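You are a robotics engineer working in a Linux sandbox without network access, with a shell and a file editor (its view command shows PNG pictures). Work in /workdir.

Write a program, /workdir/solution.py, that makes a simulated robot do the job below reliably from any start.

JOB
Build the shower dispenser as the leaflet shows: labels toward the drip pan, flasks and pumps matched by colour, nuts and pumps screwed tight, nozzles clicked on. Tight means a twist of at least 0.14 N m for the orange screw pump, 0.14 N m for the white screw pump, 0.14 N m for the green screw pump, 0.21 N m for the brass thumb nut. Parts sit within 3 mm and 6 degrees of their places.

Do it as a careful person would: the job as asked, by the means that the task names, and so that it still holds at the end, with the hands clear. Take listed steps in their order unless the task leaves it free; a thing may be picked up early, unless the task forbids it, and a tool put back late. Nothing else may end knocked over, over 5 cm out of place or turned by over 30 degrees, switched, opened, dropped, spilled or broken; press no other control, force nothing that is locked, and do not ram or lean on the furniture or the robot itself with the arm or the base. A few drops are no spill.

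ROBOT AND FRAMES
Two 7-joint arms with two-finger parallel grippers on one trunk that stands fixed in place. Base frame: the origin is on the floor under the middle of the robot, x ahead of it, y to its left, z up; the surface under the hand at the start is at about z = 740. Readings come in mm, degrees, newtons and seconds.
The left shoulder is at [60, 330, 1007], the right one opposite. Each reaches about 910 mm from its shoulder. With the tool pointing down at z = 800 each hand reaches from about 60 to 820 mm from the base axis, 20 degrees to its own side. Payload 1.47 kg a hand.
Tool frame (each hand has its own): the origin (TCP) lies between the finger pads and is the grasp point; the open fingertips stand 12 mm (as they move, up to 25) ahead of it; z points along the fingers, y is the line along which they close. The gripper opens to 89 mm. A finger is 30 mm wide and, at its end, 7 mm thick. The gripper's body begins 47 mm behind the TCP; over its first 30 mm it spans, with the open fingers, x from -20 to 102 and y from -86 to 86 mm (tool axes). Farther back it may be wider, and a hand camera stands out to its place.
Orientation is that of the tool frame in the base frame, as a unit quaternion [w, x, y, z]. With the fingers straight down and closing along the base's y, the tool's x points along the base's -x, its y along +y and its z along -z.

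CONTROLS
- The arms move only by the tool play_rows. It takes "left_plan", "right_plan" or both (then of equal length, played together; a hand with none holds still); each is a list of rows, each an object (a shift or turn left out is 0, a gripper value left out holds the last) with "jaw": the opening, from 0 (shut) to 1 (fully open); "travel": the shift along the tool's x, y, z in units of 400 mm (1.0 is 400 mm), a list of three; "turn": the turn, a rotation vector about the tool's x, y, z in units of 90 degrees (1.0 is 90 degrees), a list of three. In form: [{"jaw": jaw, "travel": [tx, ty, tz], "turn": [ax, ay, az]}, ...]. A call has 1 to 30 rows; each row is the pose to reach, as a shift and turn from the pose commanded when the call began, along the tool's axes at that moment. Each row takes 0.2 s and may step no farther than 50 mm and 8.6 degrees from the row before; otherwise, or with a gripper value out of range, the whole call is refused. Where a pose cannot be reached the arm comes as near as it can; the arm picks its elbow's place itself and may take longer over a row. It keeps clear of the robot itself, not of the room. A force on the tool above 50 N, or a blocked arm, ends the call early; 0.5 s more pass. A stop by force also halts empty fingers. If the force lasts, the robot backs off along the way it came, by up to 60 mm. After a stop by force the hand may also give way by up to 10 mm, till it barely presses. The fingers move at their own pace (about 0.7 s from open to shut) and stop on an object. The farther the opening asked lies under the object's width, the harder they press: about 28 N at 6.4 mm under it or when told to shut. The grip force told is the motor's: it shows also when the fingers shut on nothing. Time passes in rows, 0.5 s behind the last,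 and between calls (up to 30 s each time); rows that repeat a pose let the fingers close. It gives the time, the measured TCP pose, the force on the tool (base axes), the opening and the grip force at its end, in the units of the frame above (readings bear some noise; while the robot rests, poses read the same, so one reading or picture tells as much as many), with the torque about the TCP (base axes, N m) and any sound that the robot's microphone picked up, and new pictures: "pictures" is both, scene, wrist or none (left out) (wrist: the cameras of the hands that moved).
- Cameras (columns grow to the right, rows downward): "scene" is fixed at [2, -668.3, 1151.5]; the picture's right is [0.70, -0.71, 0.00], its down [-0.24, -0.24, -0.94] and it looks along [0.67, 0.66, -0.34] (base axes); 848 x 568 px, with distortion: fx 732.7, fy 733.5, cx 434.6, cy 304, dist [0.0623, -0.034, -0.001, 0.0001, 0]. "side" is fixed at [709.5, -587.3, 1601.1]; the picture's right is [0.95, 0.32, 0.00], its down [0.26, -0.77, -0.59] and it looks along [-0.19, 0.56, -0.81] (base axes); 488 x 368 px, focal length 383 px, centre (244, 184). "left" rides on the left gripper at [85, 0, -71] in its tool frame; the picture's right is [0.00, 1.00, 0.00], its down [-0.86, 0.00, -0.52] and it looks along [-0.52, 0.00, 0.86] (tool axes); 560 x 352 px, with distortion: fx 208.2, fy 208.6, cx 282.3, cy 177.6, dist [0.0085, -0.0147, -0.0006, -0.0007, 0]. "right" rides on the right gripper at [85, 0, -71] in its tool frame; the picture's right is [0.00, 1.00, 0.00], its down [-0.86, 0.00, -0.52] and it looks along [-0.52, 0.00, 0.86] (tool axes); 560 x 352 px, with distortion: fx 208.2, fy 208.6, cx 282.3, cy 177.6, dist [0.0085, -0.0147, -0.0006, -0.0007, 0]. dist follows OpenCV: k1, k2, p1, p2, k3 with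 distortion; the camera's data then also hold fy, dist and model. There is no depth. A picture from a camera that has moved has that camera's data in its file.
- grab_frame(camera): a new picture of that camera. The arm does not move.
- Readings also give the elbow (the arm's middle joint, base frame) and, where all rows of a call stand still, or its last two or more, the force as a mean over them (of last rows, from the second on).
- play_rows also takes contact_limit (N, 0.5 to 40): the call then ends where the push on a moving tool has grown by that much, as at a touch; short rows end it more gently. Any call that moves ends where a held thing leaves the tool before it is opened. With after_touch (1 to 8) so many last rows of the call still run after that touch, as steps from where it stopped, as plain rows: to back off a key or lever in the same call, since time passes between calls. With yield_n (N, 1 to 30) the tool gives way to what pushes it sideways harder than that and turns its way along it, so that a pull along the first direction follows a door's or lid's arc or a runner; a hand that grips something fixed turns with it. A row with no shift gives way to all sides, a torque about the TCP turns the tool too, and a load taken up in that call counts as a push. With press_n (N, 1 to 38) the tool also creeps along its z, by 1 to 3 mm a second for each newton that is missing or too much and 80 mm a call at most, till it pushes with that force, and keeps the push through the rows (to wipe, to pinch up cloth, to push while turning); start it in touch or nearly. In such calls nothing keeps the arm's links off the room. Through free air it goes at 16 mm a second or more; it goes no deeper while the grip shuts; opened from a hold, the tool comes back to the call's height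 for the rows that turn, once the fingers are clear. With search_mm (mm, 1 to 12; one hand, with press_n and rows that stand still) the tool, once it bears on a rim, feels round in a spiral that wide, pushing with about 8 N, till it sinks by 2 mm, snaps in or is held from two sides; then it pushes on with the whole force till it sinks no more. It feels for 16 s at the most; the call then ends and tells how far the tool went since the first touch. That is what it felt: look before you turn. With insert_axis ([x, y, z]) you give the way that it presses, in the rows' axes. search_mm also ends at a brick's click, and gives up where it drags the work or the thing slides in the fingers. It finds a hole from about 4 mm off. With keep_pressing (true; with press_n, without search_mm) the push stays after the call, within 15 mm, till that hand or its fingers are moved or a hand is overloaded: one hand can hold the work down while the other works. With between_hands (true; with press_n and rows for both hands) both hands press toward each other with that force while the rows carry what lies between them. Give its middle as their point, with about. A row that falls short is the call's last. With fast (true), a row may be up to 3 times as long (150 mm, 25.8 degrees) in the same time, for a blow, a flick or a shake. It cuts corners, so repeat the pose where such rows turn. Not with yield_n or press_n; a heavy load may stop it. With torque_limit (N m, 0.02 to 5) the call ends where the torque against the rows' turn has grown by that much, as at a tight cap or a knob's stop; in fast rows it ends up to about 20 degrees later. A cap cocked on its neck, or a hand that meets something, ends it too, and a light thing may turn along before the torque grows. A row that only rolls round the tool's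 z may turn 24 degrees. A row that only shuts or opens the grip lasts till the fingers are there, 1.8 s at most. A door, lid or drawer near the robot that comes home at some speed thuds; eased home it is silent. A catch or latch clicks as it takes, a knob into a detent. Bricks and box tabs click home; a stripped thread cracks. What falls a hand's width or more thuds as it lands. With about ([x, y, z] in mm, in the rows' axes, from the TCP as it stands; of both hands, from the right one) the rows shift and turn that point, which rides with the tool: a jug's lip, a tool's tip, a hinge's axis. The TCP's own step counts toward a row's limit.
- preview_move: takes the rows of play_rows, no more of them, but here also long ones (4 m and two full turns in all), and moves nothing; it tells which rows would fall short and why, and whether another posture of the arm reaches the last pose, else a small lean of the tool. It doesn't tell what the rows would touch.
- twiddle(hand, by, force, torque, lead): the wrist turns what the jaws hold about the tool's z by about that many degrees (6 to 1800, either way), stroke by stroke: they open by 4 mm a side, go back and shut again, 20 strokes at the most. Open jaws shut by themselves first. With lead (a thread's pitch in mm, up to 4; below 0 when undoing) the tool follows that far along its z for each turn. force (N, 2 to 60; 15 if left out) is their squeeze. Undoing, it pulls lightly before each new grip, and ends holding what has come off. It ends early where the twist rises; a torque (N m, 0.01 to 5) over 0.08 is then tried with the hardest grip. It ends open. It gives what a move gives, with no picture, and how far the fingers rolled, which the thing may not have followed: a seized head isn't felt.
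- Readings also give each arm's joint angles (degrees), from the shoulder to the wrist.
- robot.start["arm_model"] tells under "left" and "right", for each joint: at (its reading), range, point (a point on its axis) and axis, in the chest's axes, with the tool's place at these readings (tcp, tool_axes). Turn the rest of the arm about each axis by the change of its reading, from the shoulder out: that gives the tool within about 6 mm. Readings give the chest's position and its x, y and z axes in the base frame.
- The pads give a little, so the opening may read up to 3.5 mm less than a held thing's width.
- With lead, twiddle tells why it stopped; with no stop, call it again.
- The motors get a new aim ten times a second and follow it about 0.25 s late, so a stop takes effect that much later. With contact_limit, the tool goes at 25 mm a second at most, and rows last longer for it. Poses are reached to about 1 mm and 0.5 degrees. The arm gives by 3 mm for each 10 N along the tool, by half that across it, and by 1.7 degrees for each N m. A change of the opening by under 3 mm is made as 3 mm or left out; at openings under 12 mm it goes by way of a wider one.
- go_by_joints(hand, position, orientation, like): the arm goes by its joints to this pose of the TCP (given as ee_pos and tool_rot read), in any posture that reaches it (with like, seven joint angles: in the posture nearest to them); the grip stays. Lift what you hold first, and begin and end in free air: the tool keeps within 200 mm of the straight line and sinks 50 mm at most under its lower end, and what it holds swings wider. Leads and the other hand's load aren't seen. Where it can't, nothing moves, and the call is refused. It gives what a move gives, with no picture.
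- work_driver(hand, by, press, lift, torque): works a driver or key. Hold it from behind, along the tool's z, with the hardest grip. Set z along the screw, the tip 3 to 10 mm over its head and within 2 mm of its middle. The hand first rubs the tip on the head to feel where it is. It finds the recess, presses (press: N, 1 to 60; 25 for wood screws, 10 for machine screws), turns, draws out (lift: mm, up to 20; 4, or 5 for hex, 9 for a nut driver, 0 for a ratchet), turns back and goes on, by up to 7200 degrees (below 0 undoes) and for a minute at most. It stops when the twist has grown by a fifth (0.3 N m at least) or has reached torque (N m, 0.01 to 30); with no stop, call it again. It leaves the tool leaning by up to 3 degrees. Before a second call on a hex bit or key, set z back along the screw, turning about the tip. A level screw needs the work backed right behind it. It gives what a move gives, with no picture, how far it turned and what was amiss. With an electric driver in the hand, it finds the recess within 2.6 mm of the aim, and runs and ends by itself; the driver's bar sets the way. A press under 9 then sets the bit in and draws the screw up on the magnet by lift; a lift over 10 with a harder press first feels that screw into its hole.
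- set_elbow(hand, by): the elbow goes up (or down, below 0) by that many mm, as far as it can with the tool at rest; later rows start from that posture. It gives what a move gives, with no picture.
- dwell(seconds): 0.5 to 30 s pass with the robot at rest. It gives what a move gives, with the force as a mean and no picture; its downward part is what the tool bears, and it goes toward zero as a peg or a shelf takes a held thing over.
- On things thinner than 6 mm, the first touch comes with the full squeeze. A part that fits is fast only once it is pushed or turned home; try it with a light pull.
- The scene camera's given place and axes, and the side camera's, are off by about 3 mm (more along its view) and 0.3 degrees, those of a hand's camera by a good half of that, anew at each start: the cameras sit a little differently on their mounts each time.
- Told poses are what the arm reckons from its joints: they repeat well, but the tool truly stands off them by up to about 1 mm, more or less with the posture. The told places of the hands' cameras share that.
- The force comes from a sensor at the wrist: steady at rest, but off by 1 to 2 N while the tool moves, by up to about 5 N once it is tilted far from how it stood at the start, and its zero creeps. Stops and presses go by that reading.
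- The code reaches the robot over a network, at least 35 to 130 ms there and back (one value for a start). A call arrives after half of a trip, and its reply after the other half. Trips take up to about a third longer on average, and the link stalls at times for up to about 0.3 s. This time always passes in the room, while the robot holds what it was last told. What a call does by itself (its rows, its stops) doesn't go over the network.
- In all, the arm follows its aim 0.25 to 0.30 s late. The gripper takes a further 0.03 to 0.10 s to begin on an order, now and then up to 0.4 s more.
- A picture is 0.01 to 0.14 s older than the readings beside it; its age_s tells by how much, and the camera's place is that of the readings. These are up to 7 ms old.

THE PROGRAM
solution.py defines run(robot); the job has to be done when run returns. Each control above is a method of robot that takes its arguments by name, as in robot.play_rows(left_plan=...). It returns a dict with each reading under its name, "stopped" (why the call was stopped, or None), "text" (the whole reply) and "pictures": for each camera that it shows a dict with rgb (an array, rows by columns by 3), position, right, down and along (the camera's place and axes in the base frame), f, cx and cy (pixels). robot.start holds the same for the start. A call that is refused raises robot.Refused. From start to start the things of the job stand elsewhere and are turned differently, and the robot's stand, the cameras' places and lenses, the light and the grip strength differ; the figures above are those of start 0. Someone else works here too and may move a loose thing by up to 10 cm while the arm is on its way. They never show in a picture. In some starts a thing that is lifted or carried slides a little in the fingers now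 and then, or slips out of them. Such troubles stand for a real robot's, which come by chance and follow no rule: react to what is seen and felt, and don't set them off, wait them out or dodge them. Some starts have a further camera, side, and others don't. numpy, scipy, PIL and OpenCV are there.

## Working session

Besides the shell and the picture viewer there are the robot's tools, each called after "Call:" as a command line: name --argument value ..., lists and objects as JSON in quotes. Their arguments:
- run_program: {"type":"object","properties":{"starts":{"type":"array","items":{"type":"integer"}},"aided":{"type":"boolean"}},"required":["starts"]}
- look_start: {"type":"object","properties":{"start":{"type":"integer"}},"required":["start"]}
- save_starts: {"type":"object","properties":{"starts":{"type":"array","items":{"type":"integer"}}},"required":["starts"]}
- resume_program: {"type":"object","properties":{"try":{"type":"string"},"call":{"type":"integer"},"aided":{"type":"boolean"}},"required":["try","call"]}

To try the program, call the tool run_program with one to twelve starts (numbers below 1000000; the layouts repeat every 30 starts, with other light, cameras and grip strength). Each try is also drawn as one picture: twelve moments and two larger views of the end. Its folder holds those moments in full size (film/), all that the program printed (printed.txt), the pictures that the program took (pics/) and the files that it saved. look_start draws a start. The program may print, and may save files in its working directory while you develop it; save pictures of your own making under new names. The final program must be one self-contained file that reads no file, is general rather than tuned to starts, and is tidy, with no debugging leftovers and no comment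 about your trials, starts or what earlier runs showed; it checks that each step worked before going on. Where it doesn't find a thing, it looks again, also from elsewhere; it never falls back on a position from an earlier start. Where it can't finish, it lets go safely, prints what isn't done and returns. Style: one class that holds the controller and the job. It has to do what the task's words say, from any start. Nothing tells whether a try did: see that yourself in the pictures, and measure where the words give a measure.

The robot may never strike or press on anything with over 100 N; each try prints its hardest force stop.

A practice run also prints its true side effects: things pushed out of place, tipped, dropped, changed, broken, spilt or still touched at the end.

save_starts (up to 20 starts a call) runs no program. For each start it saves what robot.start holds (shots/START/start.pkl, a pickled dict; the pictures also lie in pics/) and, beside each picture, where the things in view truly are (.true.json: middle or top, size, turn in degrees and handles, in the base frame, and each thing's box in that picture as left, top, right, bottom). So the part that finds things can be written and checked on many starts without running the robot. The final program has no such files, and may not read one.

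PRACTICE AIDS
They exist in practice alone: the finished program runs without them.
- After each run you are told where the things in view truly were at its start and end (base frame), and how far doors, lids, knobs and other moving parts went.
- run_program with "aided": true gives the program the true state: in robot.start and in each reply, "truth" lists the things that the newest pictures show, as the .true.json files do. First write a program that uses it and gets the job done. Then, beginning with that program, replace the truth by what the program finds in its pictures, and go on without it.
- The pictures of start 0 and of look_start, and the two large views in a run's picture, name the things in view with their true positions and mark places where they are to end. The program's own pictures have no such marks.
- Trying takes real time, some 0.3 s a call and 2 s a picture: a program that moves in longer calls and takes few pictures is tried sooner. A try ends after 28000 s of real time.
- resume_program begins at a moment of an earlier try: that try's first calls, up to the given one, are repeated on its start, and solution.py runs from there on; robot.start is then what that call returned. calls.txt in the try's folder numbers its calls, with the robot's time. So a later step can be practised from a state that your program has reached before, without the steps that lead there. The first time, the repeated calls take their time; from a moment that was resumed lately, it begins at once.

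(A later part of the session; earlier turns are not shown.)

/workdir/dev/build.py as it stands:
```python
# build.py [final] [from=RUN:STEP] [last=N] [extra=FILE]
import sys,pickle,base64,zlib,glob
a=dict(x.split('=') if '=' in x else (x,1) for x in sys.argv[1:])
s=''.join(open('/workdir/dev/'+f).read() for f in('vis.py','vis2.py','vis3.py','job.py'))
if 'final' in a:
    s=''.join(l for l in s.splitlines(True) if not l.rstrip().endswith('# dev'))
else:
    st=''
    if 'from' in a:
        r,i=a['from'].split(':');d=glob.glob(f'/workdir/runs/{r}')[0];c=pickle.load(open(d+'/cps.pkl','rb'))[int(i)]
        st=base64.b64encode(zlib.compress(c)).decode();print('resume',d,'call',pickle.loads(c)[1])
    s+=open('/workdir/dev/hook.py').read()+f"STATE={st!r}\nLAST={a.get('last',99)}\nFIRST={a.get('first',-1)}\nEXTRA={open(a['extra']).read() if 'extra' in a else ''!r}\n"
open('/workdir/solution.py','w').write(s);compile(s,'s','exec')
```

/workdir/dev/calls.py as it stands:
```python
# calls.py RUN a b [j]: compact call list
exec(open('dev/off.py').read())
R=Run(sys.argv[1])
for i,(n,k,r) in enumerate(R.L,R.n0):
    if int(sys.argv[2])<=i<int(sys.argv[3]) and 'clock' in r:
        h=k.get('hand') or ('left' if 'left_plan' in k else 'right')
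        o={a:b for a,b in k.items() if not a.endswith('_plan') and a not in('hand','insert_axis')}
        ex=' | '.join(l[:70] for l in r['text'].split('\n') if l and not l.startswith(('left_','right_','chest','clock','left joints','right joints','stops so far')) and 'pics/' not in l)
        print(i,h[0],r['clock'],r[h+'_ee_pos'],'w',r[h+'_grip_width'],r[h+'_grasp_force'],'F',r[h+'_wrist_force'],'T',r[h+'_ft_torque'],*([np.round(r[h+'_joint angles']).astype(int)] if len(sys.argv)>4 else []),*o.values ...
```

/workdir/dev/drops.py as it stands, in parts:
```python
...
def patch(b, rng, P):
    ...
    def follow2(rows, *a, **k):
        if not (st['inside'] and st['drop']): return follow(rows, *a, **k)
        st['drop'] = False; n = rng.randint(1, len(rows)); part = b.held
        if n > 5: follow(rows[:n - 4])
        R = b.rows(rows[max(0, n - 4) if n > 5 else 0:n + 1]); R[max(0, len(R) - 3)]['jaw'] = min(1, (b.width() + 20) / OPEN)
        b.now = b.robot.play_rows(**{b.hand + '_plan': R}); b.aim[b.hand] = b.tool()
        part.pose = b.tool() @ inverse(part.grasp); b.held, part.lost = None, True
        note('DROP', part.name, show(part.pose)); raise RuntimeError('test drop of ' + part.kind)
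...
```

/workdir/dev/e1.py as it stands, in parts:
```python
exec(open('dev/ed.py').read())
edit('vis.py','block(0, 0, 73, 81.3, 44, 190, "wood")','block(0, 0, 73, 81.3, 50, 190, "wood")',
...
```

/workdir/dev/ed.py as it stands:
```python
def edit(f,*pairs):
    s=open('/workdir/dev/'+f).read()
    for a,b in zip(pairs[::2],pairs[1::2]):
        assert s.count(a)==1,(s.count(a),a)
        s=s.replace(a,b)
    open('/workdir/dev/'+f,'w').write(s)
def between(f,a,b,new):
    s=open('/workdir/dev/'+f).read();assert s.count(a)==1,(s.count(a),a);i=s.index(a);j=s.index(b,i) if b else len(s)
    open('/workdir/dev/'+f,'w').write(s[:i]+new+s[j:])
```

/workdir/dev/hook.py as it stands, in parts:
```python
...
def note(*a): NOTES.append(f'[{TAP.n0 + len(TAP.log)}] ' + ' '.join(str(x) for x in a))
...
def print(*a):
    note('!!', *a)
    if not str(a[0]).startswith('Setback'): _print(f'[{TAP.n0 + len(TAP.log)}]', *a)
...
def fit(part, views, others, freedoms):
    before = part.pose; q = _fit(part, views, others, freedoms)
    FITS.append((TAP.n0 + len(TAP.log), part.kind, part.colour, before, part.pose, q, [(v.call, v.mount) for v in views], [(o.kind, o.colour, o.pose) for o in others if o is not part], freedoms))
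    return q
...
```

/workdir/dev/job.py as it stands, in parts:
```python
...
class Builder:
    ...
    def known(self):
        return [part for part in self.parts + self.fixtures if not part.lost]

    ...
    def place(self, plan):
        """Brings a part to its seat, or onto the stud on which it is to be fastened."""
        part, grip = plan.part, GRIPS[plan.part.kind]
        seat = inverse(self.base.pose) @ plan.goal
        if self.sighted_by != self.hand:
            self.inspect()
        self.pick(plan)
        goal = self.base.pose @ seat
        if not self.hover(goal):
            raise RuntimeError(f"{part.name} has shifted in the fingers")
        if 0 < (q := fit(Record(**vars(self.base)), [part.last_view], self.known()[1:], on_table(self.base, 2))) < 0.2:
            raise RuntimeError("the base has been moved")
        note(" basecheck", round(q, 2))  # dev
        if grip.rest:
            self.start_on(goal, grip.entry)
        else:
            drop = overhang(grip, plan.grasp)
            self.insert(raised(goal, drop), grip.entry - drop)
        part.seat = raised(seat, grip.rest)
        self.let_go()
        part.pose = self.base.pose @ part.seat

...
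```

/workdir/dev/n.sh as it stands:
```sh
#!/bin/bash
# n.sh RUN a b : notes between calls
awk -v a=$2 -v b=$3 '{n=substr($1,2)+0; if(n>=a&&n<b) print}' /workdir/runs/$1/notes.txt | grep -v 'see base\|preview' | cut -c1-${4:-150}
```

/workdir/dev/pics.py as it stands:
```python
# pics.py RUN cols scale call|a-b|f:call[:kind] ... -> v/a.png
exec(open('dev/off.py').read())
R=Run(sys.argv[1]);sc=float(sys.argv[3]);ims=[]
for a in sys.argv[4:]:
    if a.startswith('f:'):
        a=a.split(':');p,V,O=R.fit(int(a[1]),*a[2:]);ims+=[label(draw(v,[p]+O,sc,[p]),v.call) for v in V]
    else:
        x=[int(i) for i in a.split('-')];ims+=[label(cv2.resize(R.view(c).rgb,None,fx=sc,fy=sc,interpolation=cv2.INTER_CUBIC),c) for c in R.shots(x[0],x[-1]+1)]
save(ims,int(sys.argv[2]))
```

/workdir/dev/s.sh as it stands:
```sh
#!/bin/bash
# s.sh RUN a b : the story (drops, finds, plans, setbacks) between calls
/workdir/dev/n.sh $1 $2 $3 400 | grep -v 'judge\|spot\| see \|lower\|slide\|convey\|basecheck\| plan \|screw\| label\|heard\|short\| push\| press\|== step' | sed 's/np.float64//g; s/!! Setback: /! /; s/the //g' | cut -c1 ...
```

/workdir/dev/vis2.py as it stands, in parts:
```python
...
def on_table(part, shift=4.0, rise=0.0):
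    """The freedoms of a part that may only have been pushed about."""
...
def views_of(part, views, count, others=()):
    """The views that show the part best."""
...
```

```bash
cd /workdir && bash dev/n.sh 032_start50 838 1050 170 | grep 'slide\|basecheck\|plan\|lower'; python3 dev/pics.py 032_start50 3 1.1 f:856:base f:917:base f:977:base; grep -h basecheck runs/0[23]*/notes.txt | awk '{print $3}' | sort -n | uniq -c | head -20 | tr '\n' ' '
```

```text
[839] plan ('right', np.float64(-1.0), np.float64(2.0), np.float64(-3.0), np.float64(28.0), np.float64(7.0), np.float64(51.0)) 11.4
[855]  slide [-0.   0.1 -0.1] 0.63 0.63
[860]  slide [-0.1  0.1  0. ] 0.88 0.88
[901] plan ('right', np.float64(-0.0), np.float64(1.0), np.float64(-4.0), np.float64(28.0), np.float64(7.0), np.float64(51.0)) 11.8
[916]  slide [-0.3  0.5  0.1] 0.73 0.72
[920]  slide [-0.2  0.4  0.2] 0.83 0.83
[960] plan ('right', np.float64(-1.0), np.float64(1.0), np.float64(-4.0), np.float64(28.0), np.float64(7.0), np.float64(51.0)) 11.8
[976]  slide [-0.1  0.2 -0.1] 0.65 0.64
[981]  slide [-0.1  0.2  0.1] 0.84 0.84
[1021] plan ('right', np.float64(-1.0), np.float64(2.0), np.float64(-3.0), np.float64(29.0), np.float64(7.0), np.float64(51.0)) 11.5
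[1036]  slide [-0.   0.2  0.4] 0.50 0.50
[1037]  basecheck 0.0
[1040]  slide [0.  0.1 0.4] 0.25 0.24
[1040]  lower [ 0.2 -0.4 13.9 -0.2  0.4  0.1] [0.8, -0.4, 1.0]
[1045]  slide [0.1 0.1 0.6] 0.26 0.26
[1045]  lower [-0.1  0.2  7.7 -0.  -0.1 -0.2] [0.4, 0.4, 0.9]
[1048] plan ('right', 0, 165) 3.6
      2 0.0       1 0.48       1 0.53       2 0.59       3 0.64       3 0.65       5 0.66       1 0.68       2 0.72       2 0.73       3 0.74       7 0.75      10 0.76      12 0.77       3 0.78       9 0.79       4 0.8       4 0.81       7 0.82       5 0.83 
```

View /workdir/v/a.png

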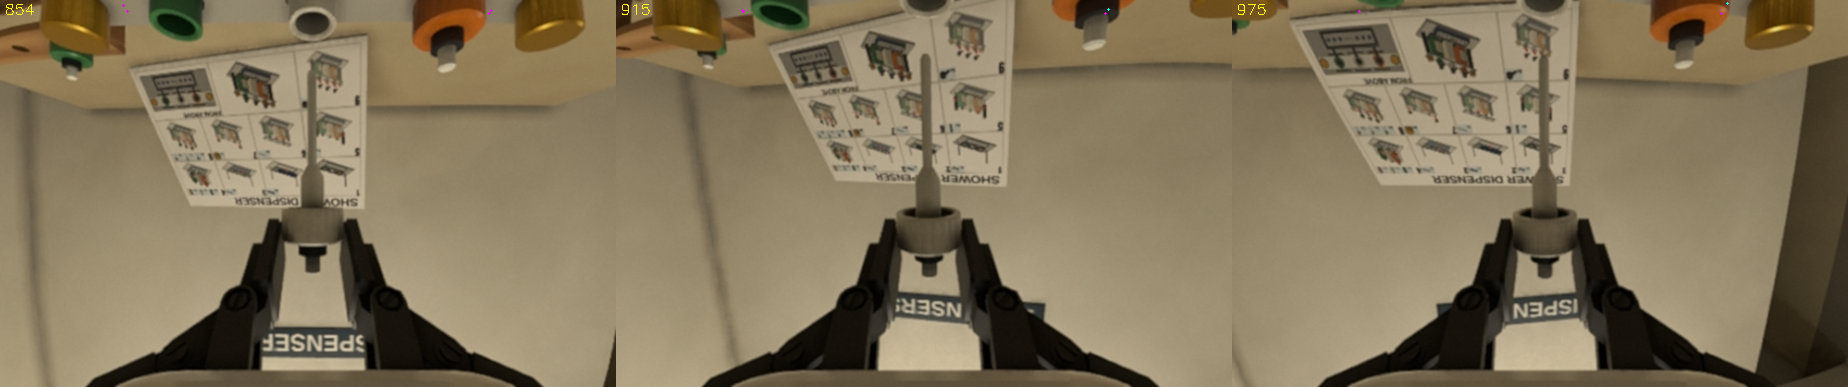

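```bash
cd /workdir && cat > dev/q2.py <<'EOF'
exec(open('dev/ed.py').read())
edit('job.py',
'''        if 0 < (q := fit(Record(**vars(self.base)), [part.last_view], self.known()[1:], on_table(self.base, 2))) < 0.2:
            raise RuntimeError("the base has been moved")
        note(" basecheck", round(q, 2))  # dev
''','''        views = views_of(self.base, [part.last_view], 1)
        if 0 < fit(Record(**vars(self.base)), views, self.known()[1:], on_table(self.base, 2)) < 0.2:
            raise RuntimeError("the base has been moved")
''')
EOF
python3 dev/q2.py; sed -i 's/patch(b, rng, dict(.*/patch(b, rng, dict(flask=.35, sleeve=.4, pan=.4, grid=.4, yoke=.5, nut=.4, pump=.5, nozzle=.4))/' dev/drops.py; sed -i 's/n = rng.randint(1, len(rows))/n = rng.randint(len(rows) \/\/ 3 + 1, len(rows))/' dev/drops.py dev/drops_core.py; python3 dev/build.py extra=dev/drops.py; mkdir -p bak4; cp dev/vis*.py dev/job.py bak4/
```

```text
(no output)
```

Call:
run_program --starts '[55,56,57,58]'

```text
start 55: the program ran to its end; ended at 3079 s after 1207 calls; force stops 1, the hardest at 50 N; side effects: none; picture: runs/033_start55/film.png
truly, at the start (base frame, mm): dispenser base middle [579.0, -7.0, 809.0], turned -74.0 degrees; square shampoo flask middle [765.0, 289.0, 803.0], turned -47.0 degrees; square conditioner flask middle [702.0, 217.0, 803.0], turned -82.0 degrees; square body wash flask middle [653.0, 327.0, 803.0], turned -63.0 degrees; yoke plate middle [715.0, 0.0, 759.0], turned -90.0 degrees; post sleeve middle [536.0, 246.0, 793.0], turned -90.0 degrees; post sleeve middle [619.0, 240.0, 793.0], turned -68.0 degrees; blue drip pan middle [428.0, 287.0, 750.0], turned -87.0 degrees; drip grid middle [427.0, -22.0, 755.0], turned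 -83.0 degrees; orange screw pump middle [670.0, -300.0, 803.0], turned -90.0 degrees; black nozzle middle [482.0, -248.0, 749.0], turned -120.0 degrees; white screw pump middle [670.0, -360.0, 803.0], turned -90.0 degrees; black nozzle middle [581.0, -251.0, 749.0], turned -67.0 degrees; green screw pump middle [670.0, -240.0, 803.0], turned -90.0 degrees; black nozzle middle [455.0, -382.0, 749.0], turned -111.0 degrees; brass thumb nut middle [419.0, -177.0, 750.0], turned -89.0 degrees
truly, at the end (base frame, mm): dispenser base middle [579.0, -7.0, 809.0], turned -74.0 degrees; square shampoo flask middle [589.0, 66.0, 815.0], turned -74.0 degrees; square conditioner flask middle [607.0, 0.0, 815.0], turned -74.0 degrees; square body wash flask middle [625.0, -65.0, 815.0], turned -74.0 degrees; yoke plate middle [607.0, 0.0, 861.0], turned -74.0 degrees; post sleeve middle [640.0, -117.0, 805.0], turned 162.0 degrees; post sleeve middle [574.0, 118.0, 805.0], turned 58.0 degrees; blue drip pan middle [547.0, -16.0, 762.0], turned -74.0 degrees; drip grid middle [548.0, -15.0, 771.0], turned -74.0 degrees; orange screw pump middle [589.0, 66.0, 848.0], turned -59.0 degrees; black nozzle middle [575.0, 62.0, 900.0], turned -74.0 degrees; white screw pump middle [607.0, 0.0, 848.0], turned -44.0 degrees; black nozzle middle [612.0, -69.0, 900.0], turned -73.0 degrees; green screw pump middle [625.0, -65.0, 848.0], turned -73.0 degrees; black nozzle middle [593.0, -4.0, 900.0], turned -74.0 degrees; brass thumb nut middle [574.0, 118.0, 874.0], turned -64.0 degrees
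[1207] all done

start 56: the program ran to its end; ended at 2052 s after 832 calls; force stops 0; side effects: none; picture: runs/033_start56/film.png
truly, at the start (base frame, mm): dispenser base middle [557.0, 15.0, 809.0], turned -86.0 degrees; square shampoo flask middle [677.0, 383.0, 803.0], turned -95.0 degrees; square conditioner flask middle [723.0, 231.0, 803.0], turned -81.0 degrees; square body wash flask middle [676.0, 319.0, 803.0], turned -100.0 degrees; yoke plate middle [715.0, 0.0, 759.0], turned -90.0 degrees; post sleeve middle [645.0, 188.0, 793.0], turned -114.0 degrees; post sleeve middle [581.0, 212.0, 793.0], turned -62.0 degrees; blue drip pan middle [499.0, 349.0, 750.0], turned -81.0 degrees; drip grid middle [432.0, -42.0, 755.0], turned -100.0 degrees; orange screw pump middle [670.0, -300.0, 803.0], turned -90.0 degrees; black nozzle middle [502.0, -250.0, 749.0], turned -91.0 degrees; white screw pump middle [670.0, -360.0, 803.0], turned -90.0 degrees; black nozzle middle [545.0, -315.0, 749.0], turned -72.0 degrees; green screw pump middle [670.0, -240.0, 803.0], turned -90.0 degrees; black nozzle middle [555.0, -396.0, 749.0], turned -97.0 degrees; brass thumb nut middle [463.0, -194.0, 750.0], turned -80.0 degrees
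truly, at the end (base frame, mm): dispenser base middle [557.0, 15.0, 809.0], turned -86.0 degrees; square shampoo flask middle [581.0, 85.0, 816.0], turned -86.0 degrees; square conditioner flask middle [587.0, 17.0, 815.0], turned -86.0 degrees; square body wash flask middle [591.0, -51.0, 816.0], turned -86.0 degrees; yoke plate middle [587.0, 18.0, 861.0], turned -86.0 degrees; post sleeve middle [577.0, 139.0, 805.0], turned -49.0 degrees; post sleeve middle [594.0, -105.0, 805.0], turned -13.0 degrees; blue drip pan middle [524.0, 14.0, 762.0], turned -86.0 degrees; drip grid middle [524.0, 14.0, 771.0], turned -86.0 degrees; orange screw pump middle [850.0, -22.0, 756.0], turned 16.0 degrees; black nozzle middle [502.0, -250.0, 749.0], turned -91.0 degrees; white screw pump middle [670.0, -360.0, 803.0], turned -90.0 degrees; black nozzle middle [545.0, -315.0, 749.0], turned -72.0 degrees; green screw pump middle [670.0, -240.0, 803.0], turned -90.0 degrees; black nozzle middle [555.0, -396.0, 749.0], turned -97.0 degrees; brass thumb nut middle [578.0, 139.0, 874.0], turned 178.0 degrees
[832] 82, in find
    if DEV and len(part.not_at) > 1: raise SystemExit("lost")  # dev
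                                     ^^^^^^^^^^^^^^^^^^^^^^^^
SystemExit: lost

start 57: the program ran to its end; ended at 3109 s after 1197 calls; force stops 0; side effects: none; picture: runs/033_start57/film.png
truly, at the start (base frame, mm): dispenser base middle [542.0, 17.0, 809.0], turned -94.0 degrees; square shampoo flask middle [589.0, 373.0, 803.0], turned -119.0 degrees; square conditioner flask middle [695.0, 221.0, 803.0], turned -109.0 degrees; square body wash flask middle [723.0, 310.0, 803.0], turned -96.0 degrees; yoke plate middle [715.0, 0.0, 759.0], turned -90.0 degrees; post sleeve middle [607.0, 191.0, 793.0], turned -85.0 degrees; post sleeve middle [526.0, 241.0, 793.0], turned -120.0 degrees; blue drip pan middle [451.0, 332.0, 750.0], turned -97.0 degrees; drip grid middle [426.0, 23.0, 755.0], turned -85.0 degrees; orange screw pump middle [670.0, -300.0, 803.0], turned -90.0 degrees; black nozzle middle [513.0, -193.0, 749.0], turned -82.0 degrees; white screw pump middle [670.0, -360.0, 803.0], turned -90.0 degrees; black nozzle middle [539.0, -267.0, 749.0], turned -64.0 degrees; green screw pump middle [670.0, -240.0, 803.0], turned -90.0 degrees; black nozzle middle [511.0, -357.0, 749.0], turned -104.0 degrees; brass thumb nut middle [407.0, -124.0, 750.0], turned -85.0 degrees
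truly, at the end (base frame, mm): dispenser base middle [542.0, 17.0, 809.0], turned -94.0 degrees; square shampoo flask middle [576.0, 83.0, 815.0], turned -93.0 degrees; square conditioner flask middle [571.0, 14.0, 815.0], turned -94.0 degrees; square body wash flask middle [567.0, -53.0, 815.0], turned -94.0 degrees; yoke plate middle [571.0, 15.0, 861.0], turned -94.0 degrees; post sleeve middle [563.0, -106.0, 805.0], turned -45.0 degrees; post sleeve middle [579.0, 137.0, 805.0], turned -79.0 degrees; blue drip pan middle [509.0, 19.0, 762.0], turned -94.0 degrees; drip grid middle [510.0, 18.0, 771.0], turned -94.0 degrees; orange screw pump middle [576.0, 83.0, 848.0], turned -48.0 degrees; black nozzle middle [557.0, 16.0, 900.0], turned -95.0 degrees; white screw pump middle [571.0, 14.0, 848.0], turned -49.0 degrees; black nozzle middle [552.0, -52.0, 900.0], turned -93.0 degrees; green screw pump middle [567.0, -53.0, 848.0], turned -79.0 degrees; black nozzle middle [561.0, 84.0, 900.0], turned -95.0 degrees; brass thumb nut middle [579.0, 137.0, 874.0], turned -91.0 degrees
[1197] all done

start 58: the program ran to its end; ended at 3166 s after 1298 calls; force stops 0; side effects: none; picture: runs/033_start58/film.png
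truly, at the start (base frame, mm): dispenser base middle [569.0, -38.0, 809.0], turned -80.0 degrees; square shampoo flask middle [581.0, 432.0, 803.0], turned -98.0 degrees; square conditioner flask middle [603.0, 153.0, 803.0], turned -99.0 degrees; square body wash flask middle [681.0, 244.0, 803.0], turned -80.0 degrees; yoke plate middle [715.0, 0.0, 759.0], turned -90.0 degrees; post sleeve middle [467.0, 198.0, 793.0], turned -109.0 degrees; post sleeve middle [588.0, 304.0, 793.0], turned -76.0 degrees; blue drip pan middle [462.0, 333.0, 750.0], turned -74.0 degrees; drip grid middle [438.0, -13.0, 755.0], turned -98.0 degrees; orange screw pump middle [670.0, -300.0, 803.0], turned -90.0 degrees; black nozzle middle [562.0, -249.0, 749.0], turned -104.0 degrees; white screw pump middle [670.0, -360.0, 803.0], turned -90.0 degrees; black nozzle middle [462.0, -326.0, 749.0], turned -86.0 degrees; green screw pump middle [670.0, -240.0, 803.0], turned -90.0 degrees; black nozzle middle [472.0, -370.0, 749.0], turned -80.0 degrees; brass thumb nut middle [412.0, -192.0, 750.0], turned -60.0 degrees
truly, at the end (base frame, mm): dispenser base middle [567.0, -39.0, 809.0], turned -81.0 degrees; square shampoo flask middle [585.0, 33.0, 815.0], turned -81.0 degrees; square conditioner flask middle [596.0, -35.0, 815.0], turned -79.0 degrees; square body wash flask middle [607.0, -102.0, 815.0], turned -81.0 degrees; yoke plate middle [596.0, -34.0, 861.0], turned -81.0 degrees; post sleeve middle [616.0, -155.0, 805.0], turned 81.0 degrees; post sleeve middle [576.0, 86.0, 805.0], turned -22.0 degrees; blue drip pan middle [535.0, -45.0, 762.0], turned -81.0 degrees; drip grid middle [536.0, -46.0, 771.0], turned -80.0 degrees; orange screw pump middle [585.0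, 33.0, 848.0], turned 52.0 degrees; black nozzle middle [563.0, -144.0, 761.0], turned -101.0 degrees; white screw pump middle [596.0, -35.0, 848.0], turned -49.0 degrees; black nozzle middle [562.0, -90.0, 791.0], turned -81.0 degrees; green screw pump middle [607.0, -102.0, 848.0], turned -136.0 degrees; black nozzle middle [571.0, 31.0, 900.0], turned -81.0 degrees; brass thumb nut middle [577.0, 86.0, 874.0], turned -45.0 degrees
[1298] 82, in find
    if DEV and len(part.not_at) > 1: raise SystemExit("lost")  # dev
                                     ^^^^^^^^^^^^^^^^^^^^^^^^
SystemExit: lost
```

```bash
cd /workdir; for s in 55 56 57 58; do echo == $s; sh dev/s.sh 033_start$s 0 2100 120 | grep -v ' grip \|test drop\|had to be\|holds\|^ \|^Trace' | sed 's/\.[0-9]\+//g' | head -70; done
```

```text
== 55
[87] aside (450 450 740|0 0 0)
[199] DROP sleeve (584 148 892|-0 -0 45)
[231] found sleeve (614 206 751|-89 24 -43) 90 [650 245 751] 0
[232] lay (630 324 846|-178 -19 -0) 180 tilts 30 60
[283] found sleeve (631 324 740|0 0 -10) 0 [631 324 793.  ] 0
[325] DROP sleeve (635 -96 897|0 -0 57)
[357] found sleeve (651 82 751|-23 94 -81) 87 [693  50 754] 0
[358] lay (572 251 849|-136 -115 5) 177 tilts 33 60
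[377] unfold [14, 11, 11, 139, -105, 49, -33]
[380] unfolded [-12, -25, 0, 119, 0, 85, -151] 
[412] found sleeve (568 248 740|-0 -0 -148) 0 [568 248 793.  ] 0
[454] DROP yoke (512 270 870|0 -0 6)
[487] found yoke (501 315 740|-0 -0 -175) 0 [501 315 743.  ] 0
[590] DROP nut (640 -116 895|0 0 15)
[624] found nut (610 -138 751|0 0 116) 0 [ 610 -138   761] 0
[628] aside (465 225 740|0 0 0)
[631] ! left hand did not get where it should.
[846] DROP nozzle (530 -129 786|-0 -0 -12)
[879] found nozzle (512 -183 740|0 0 -19) 0 [ 512  -183  749.  ] 0
[939] DROP nozzle (549 -158 812|0 -0 0)
[973] found nozzle (582 -213 751|-34 85 36) 90 [ 588 -206   751] 0
[974] lay (459 -175 750|126 -1 -126) 90 tilts 0 0
[1023] found nozzle (459 -175 751|125 -2 -128) 89 [ 450 -175  751] 0
[1023] ! nozzle does not stand yet.
[1027] lay (466 250 741|11 2 -148) 9 tilts 20 60
[1035] ! nozzle did not come between fingers.
[1068] found nozzle (460 -177 751|61 -72 -62) 89 [ 451 -177  751] 0
[1069] lay (483 252 745|26 -15 -58) 29 tilts 10 60
[1121] found nozzle (489 255 740|0 0 -62) 0 [489 255 749.  ] 0
[1207] !! all done
== 56
[85] DROP grid (478 -14 791|-0 0 -3)
[118] found grid (434 -42 740|0 0 -9) 0 [434 -42 753 ] 0
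[292] DROP yoke (649 9 880|-0 0 2)
[325] found yoke (699 2 756|0 0 -0) 0 [699    2 759] 0
[400] DROP nut (552 68 898|-0 -0 26)
[428] found nut (540 22 789|76 92 57) 112 [550  23 785] 0
[429] lay (475 300 756|73 -66 -73) 90 tilts 10 32
[481] found nut (475 295 753|2 -86 -3) 87 [465 295 754] 0
[481] ! nut does not stand yet.
[482] lay (465 300 740|0 0 -153) 0 tilts 60 27
[497] ! left hand did not get where it should.
[505] unfold [81, -24, -86, 167, -169, 46, 148]
[509] unfolded [-12, -24, 0, 119, 0, 85, -152] 
[541] found nut (476 295 753|-114 -16 120) 87 [465 295  754] 0
[542] lay (465 300 740|-0 0 12) 0 tilts 50 37
[547] ! left hand did not get where it should.
[553] unfold [29, 6, -45, 89, -175, -86, 23]
[556] unfolded [-12, -25, 0, 119, 0, 85, -151] 
[557] lay (480 275 741|0 0 -92) 0 tilts 42 47
[607] found nut (479 273 740|0 0 161) 0 [479 273 750.  ] 0
[676] DROP nut (524 -251 778|-0 0 14)
[710] found nut (490 -294 740|0 0 -84) 0 [ 490 -294  750.  ] 0
[776] DROP orange pump (590 46 972|-0 -0 30)
[788] found orange pump (845 -4 756|24 -122 -122) 91 [843   4 756] 0
[832] found orange pump (574 76 862|-87 17 -17) 89 [577  85 862] 0
[832] Traceback (most recent call last):
SystemExit: lost

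[832] !! 82, in find
SystemExit: lost

== 57
[252] DROP yoke (571 16 902|-0 -0 -3)
[286] found yoke (632 13 740|0 0 172) 0 [632  13 743.  ] 0
[290] shove (632 13 740|0 0 172) by [  8 131   0.  ] from (640 -144 768|-168 51 14) 10
[331] found yoke (634 122 740|0 0 175) 0 [634 122 743.  ] 0
[332] lay (480 400 740|0 0 180) 0 tilts 0 0
[383] found yoke (479 399 740|0 0 0) 0 [479  399 743.  ] 0
[435] DROP nut (540 75 897|-0 0 20)
[468] found nut (462 68 760|176 -12 0) 177 [462  68  750] 0
[469] lay (472 304 762|139 29 -78) 120 tilts 10 50
[519] found nut (488 311 753|93 -24 -75) 87 [479 306 754] 0
[519] ! nut does not stand yet.
[520] lay (465 300 740|0 -0 -93) 0 tilts 30 57
[573] found nut (465 300 740|0 0 150) 0 [465 300 750.  ] 0
[826] DROP nozzle (547 -158 891|-0 -0 -9)
[859] found nozzle (597 -163 751|12 -112 -107) 90 [ 594 -155  751] 0
[860] lay (489 275 751|103 -38 -103) 90 tilts 20 40
[911] found nozzle (490 291 752|63 -73 -59) 91 [481 291 752] 0
[911] ! nozzle does not stand yet.
[913] lay (512 301 743|15 -14 -33) 21 tilts 18 60
[963] found nozzle (513 303 740|0 0 -26) 0 [513 303.   749.  ] 0
[1064] DROP nozzle (563 -85 916|-0 -0 0)
[1097] found nozzle (521 -203 752|63 -75 -60) 92 [ 512 -203  751 ] 0
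[1098] lay (469 -277 746|10 -34 -91) 32 tilts 18 50
[1152] found nozzle (471 -278 740|-0 -0 -90) 0 [ 471 -278  749.  ] 0
[1197] !! all done
== 58
[197] DROP sleeve (564 98 897|0 -0 62)
[230] found sleeve (517 147 752|81 -11 70) 76 [545 104 764] 0
[231] lay (465 200 846|61 -169 -0) 180 tilts 50 54
[249] unfold [90, -31, -70, 162, -131, 47, -51]
[252] unfolded [-12, -24, 0, 119, 0, 85, -151] 
[284] found sleeve (465 199 740|0 0 119) 0 [464 199 793.  ] 0
[331] DROP sleeve (619 -152 899|0 0 25)
[363] found sleeve (589 -289 751|79 -61 80) 90 [ 602 -340  751] 0
[364] lay (464 200 846|155 -90 0) 180 tilts 40 50
[415] found sleeve (464 200 740|0 0 93) 0 [464 200 793.  ] 0
[536] DROP nut (620 -152 896|-0 0 10)
[569] found nut (597 -190 753|87 14 11) 89 [ 600 -199  753] 0
[570] lay (465 245 754|-6 40 158) 29 tilts 18 50
[627] found nut (465 241 740|0 0 162) 0 [465 241 750.  ] 0
[629] aside (465 200 740|0 0 -15)
[671] ! right hand did not get where it should.
[714] found nut (466 202 740|0 0 -24) 0 [466 202 750.  ] 0
[778] DROP orange pump (642 -189 950|0 0 8)
[810] found orange pump (482 -131 757|-72 -60 -50) 91 [ 481 -122  756] 0
[910] DROP green pump (647 -188 947|0 -0 9)
[942] found green pump (670 -239 821|0 0 81) 0 [ 670 -239  830] 0
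[1001] DROP nozzle (581 -109 920|-0 -0 -1)
[1066] found nozzle (577 -146 753|0 0 -10) 0 [ 577 -146  761] 0
[1120] DROP nozzle (589 -52 921|0 -0 9)
[1155] found nozzle (694 -221 757|-98 1 -1) 98 [ 695 -212  755] 0
[1185] ! nozzle is not to be found.
[1266] found nozzle (567 -87 774|2 7 -78) 7 [567 -88  783] 0
[1298] Traceback (most recent call last):
SystemExit: lost

[1298] !! 82, in find
SystemExit: lost
```

```bash
cd /workdir && python3 - <<'EOF'
import cv2,glob
a=sorted(glob.glob('runs/033_start56/film/*'));print(a[-4:])
ims=[cv2.imread(f) for f in a[-2:]]+[cv2.imread(f) for f in sorted(glob.glob('runs/033_start58/film/*'))[-2:]]
print([i.shape for i in ims])
EOF
python3 dev/pics.py 033_start56 4 .85 800-832
```

```text
['runs/033_start56/film/08_1148s.png', 'runs/033_start56/film/09_1454s.png', 'runs/033_start56/film/10_1704s.png', 'runs/033_start56/film/11_2052s.png']
[(400, 640, 3), (400, 640, 3), (400, 640, 3), (400, 640, 3)]
```

View /workdir/v/a.png

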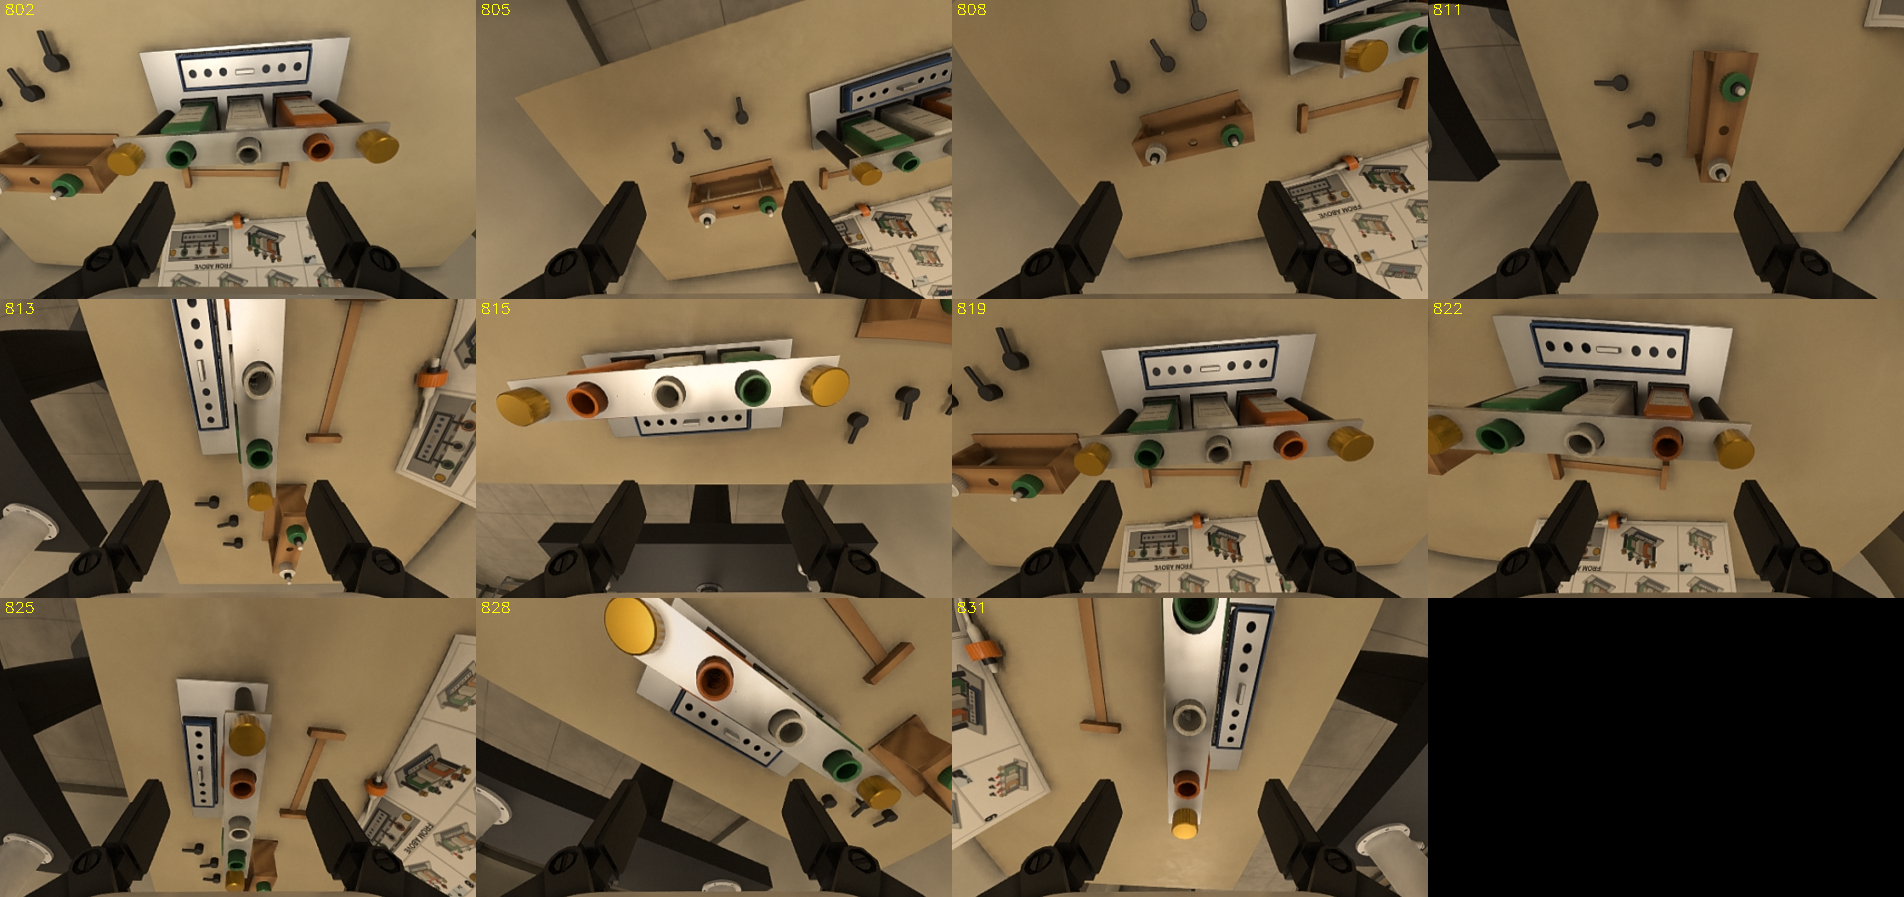

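```bash
cd /workdir; bash dev/n.sh 033_start56 776 790 150 | tail -22; python3 dev/calls.py 033_start56 776 792 | cut -c1-110; bash dev/n.sh 033_start58 1000 1300 150 | grep 'found\|spot\| see \|!!\|DROP'
```

```text
[776] !! Setback: test drop of pump.
[788]   spot [828.   6. 765.] 0.26
[788]   spot [582.  84. 877.] 0.16
[788]   spot [756.  66. 856.] 0.1
[788]   judge (588.9 45.0 936.3|-1.9 -1.4 30.6) tilt 2 q0.05 e-48 s0.00
[788]   judge (577.3 83.8 837.6|0.0 0.0 17.6) tilt 0 q0.00 e0 s0.30
[788]   judge (838.5 24.6 806.3|0.0 0.0 -87.2) tilt 0 q0.12 e-5 s0.00
[788]   judge (838.0 25.2 808.7|0.0 0.0 108.6) tilt 0 q0.10 e-11 s0.01
[788]   judge (845.4 -4.2 756.8|15.6 -118.8 -119.7) tilt 90 q0.61 e65 s0.90
[788]   judge (845.4 -4.2 756.9|-89.2 -11.8 11.8) tilt 90 q0.60 e63 s0.87
[788]   judge (581.7 106.0 853.8|165.2 63.5 2.1) tilt 177 q0.10 e-6 s0.30
[788]   judge (580.0 74.0 864.0|-85.3 -40.3 -30.2) tilt 93 q0.19 e13 s0.68
[788]   judge (845.5 -4.4 757.2|-89.4 -17.6 5.3) tilt 91 q0.64 e68 s0.87
[788]   judge (839.4 -1.4 764.2|-139.9 -22.2 -37.0) tilt 136 q0.37 e29 s0.85
[788]   judge (840.6 13.4 757.1|90.6 4.6 16.6) tilt 90 q0.35 e39 s0.82
[788]   judge (840.7 13.4 757.0|-5.8 118.3 -115.2) tilt 91 q0.36 e41 s0.85
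[788]   judge (845.7 -4.3 757.1|24.8 -122.0 -122.5) tilt 91 q0.65 e69 s0.90
[788]   judge (845.7 -4.3 756.2|24.8 -122.0 -122.5) tilt 91 q0.00 e0 s0.30
[788]   judge (840.9 13.1 756.0|-7.7 115.9 -115.4) tilt 89 q0.00 e0 s0.30
[788]   judge (840.9 13.1 756.0|89.5 5.9 18.1) tilt 89 q0.00 e0 s0.30
[788]   judge (845.7 -4.3 756.2|-89.0 -18.1 5.9) tilt 91 q0.00 e0 s0.30
[788] found the orange pump (845.7 -4.3 756.2|24.8 -122.0 -122.5) 91 [843.32   4.38 756.08] 0.0
777 r 1946.1 [544.6, 58.1, 934.2] w 88.8 0.0 F [0.3, 0.3, -0.6] T [-0.08, 0.07, 0.03] 
778 r 1947.1 [544.5, 58.3, 934.0] w 88.8 0.1 F [0.7, 0.4, -0.4] T [-0.08, 0.11, 0.02] wrist 
780 r 1950.8 [601.6, 91.5, 933.9] w 88.8 0.0 F [0.6, 0.2, -0.6] T [-0.06, 0.09, 0.02] 
781 r 1951.7 [601.6, 91.4, 933.7] w 88.8 0.0 F [0.6, 0.2, -0.7] T [-0.05, 0.08, 0.02] wrist 
783 r 1954.6 [559.3, 54.3, 934.2] w 88.8 0.1 F [0.5, 0.4, -0.8] T [-0.07, 0.09, 0.02] 
784 r 1955.5 [559.4, 54.7, 934.2] w 88.8 0.1 F [0.5, 0.1, -0.7] T [-0.03, 0.09, 0.02] wrist 
786 r 1957.8 [625.3, -88.5, 933.8] w 88.8 0.1 F [0.5, 0.2, -0.4] T [-0.05, 0.08, 0.02] 
787 r 1959.5 [626.1, -88.9, 932.9] w 88.8 0.0 F [0.4, 0.3, -0.6] T [-0.06, 0.08, 0.02] wrist 
788 r 1970.3 [492.4, -273.8, 1030.4] w 88.8 0.0 F [0.4, -0.1, -0.5] T [0.01, 0.08, 0.03] 
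789 r 1973.2 [400.1, -400.2, 1100.4] w 88.8 0.0 F [0.8, -0.1, -0.4] T [-0.01, 0.13, 0.02] 
790 l 1974.8 [469.5, 289.6, 1000.0] w 88.8 0.1 F [-0.1, -0.4, 0.9] T [0.05, -0.03, 0.02] 
791 l 1975.7 [469.6, 289.5, 999.9] w 88.8 0.0 F [0.0, -0.3, 0.6] T [0.05, -0.02, 0.02] wrist 
[1001] DROP the nozzle (581.7 -109.9 920.6|-0.0 -0.1 -1.0)
[1001] !! Setback: test drop of nozzle.
[1013]   spot [ 678. -360.  744.] 0.67
[1013]   spot [ 684. -264.  744.] 0.63
[1013]   spot [ 678. -306.  744.] 0.6
[1045]   spot [ 678. -354.  744.] 0.65
[1045]   spot [ 678. -312.  751.] 0.63
[1045]   spot [ 576. -144.  765.] 0.6
[1066] found the nozzle (577.2 -146.7 753.0|0.0 0.0 -10.7) 0 [ 577.21 -146.68  761.97] 0.85
[1066]  see nozzle 4 (-0.1 -0.0 0.0|0.0 0.0 0.0) q0.87 s0.99
[1076]  see nozzle 1 (-0.2 0.3 0.0|0.0 0.0 0.1) q0.91 s1.00
[1078]  see nozzle 1 (-0.1 -0.5 0.0|0.0 0.0 -0.5) q0.79 s1.00
[1108]  see nozzle 3 (0.1 0.6 1.7|-0.7 0.7 -0.5) q0.68 s1.00
[1112]  see nozzle 1 (0.3 0.2 0.0|0.0 0.0 -0.2) q0.92 s0.99
[1114]  see nozzle 1 (-0.3 -0.3 0.0|0.0 0.0 -0.5) q0.75 s1.00
[1120] DROP the nozzle (589.3 -52.1 921.3|0.0 -0.2 9.0)
[1120] !! Setback: test drop of nozzle.
[1135]   spot [ 702. -216.  744.] 0.51
[1135]   spot [ 702. -276.  779.] 0.48
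[1135]   spot [ 690. -354.  744.] 0.43
[1155] found the nozzle (694.9 -221.4 757.0|-98.4 1.5 -1.3) 98 [ 695.14 -212.46  755.67] 0.14
[1185]   spot [ 684. -318.  744.] 0.68
[1185]   spot [ 678. -360.  744.] 0.67
[1185]   spot [ 666. -282.  772.] 0.51
[1185] !! Setback: the nozzle is not to be found.
[1197]   spot [ 696. -258.  744.] 0.53
[1197]   spot [ 690. -300.  744.] 0.44
[1197]   spot [ 630. -132.  765.] 0.37
[1230]   spot [ 678. -360.  744.] 0.65
[1230]   spot [ 684. -312.  744.] 0.61
[1230]   spot [ 672. -264.  758.] 0.52
[1230] !! Setback: the nozzle is not to be found.
[1243]   spot [ 624. -198.  800.] 0.4
[1243]   spot [582.   0. 765.] 0.35
[1243]   spot [570. -90. 772.] 0.33
[1266] found the nozzle (567.2 -87.9 774.6|2.1 7.6 -78.3) 7 [567.84 -88.8  783.52] 0.4
[1298]   spot [ 684. -318.  744.] 0.68
[1298]   spot [ 678. -360.  744.] 0.65
[1298]   spot [ 666. -282.  772.] 0.58
[1298] !! 82, in find
```

```bash
cd /workdir && python3 dev/pics.py 033_start58 4 .85 1120-1156 1245-1267
```

```text
(no output)
```

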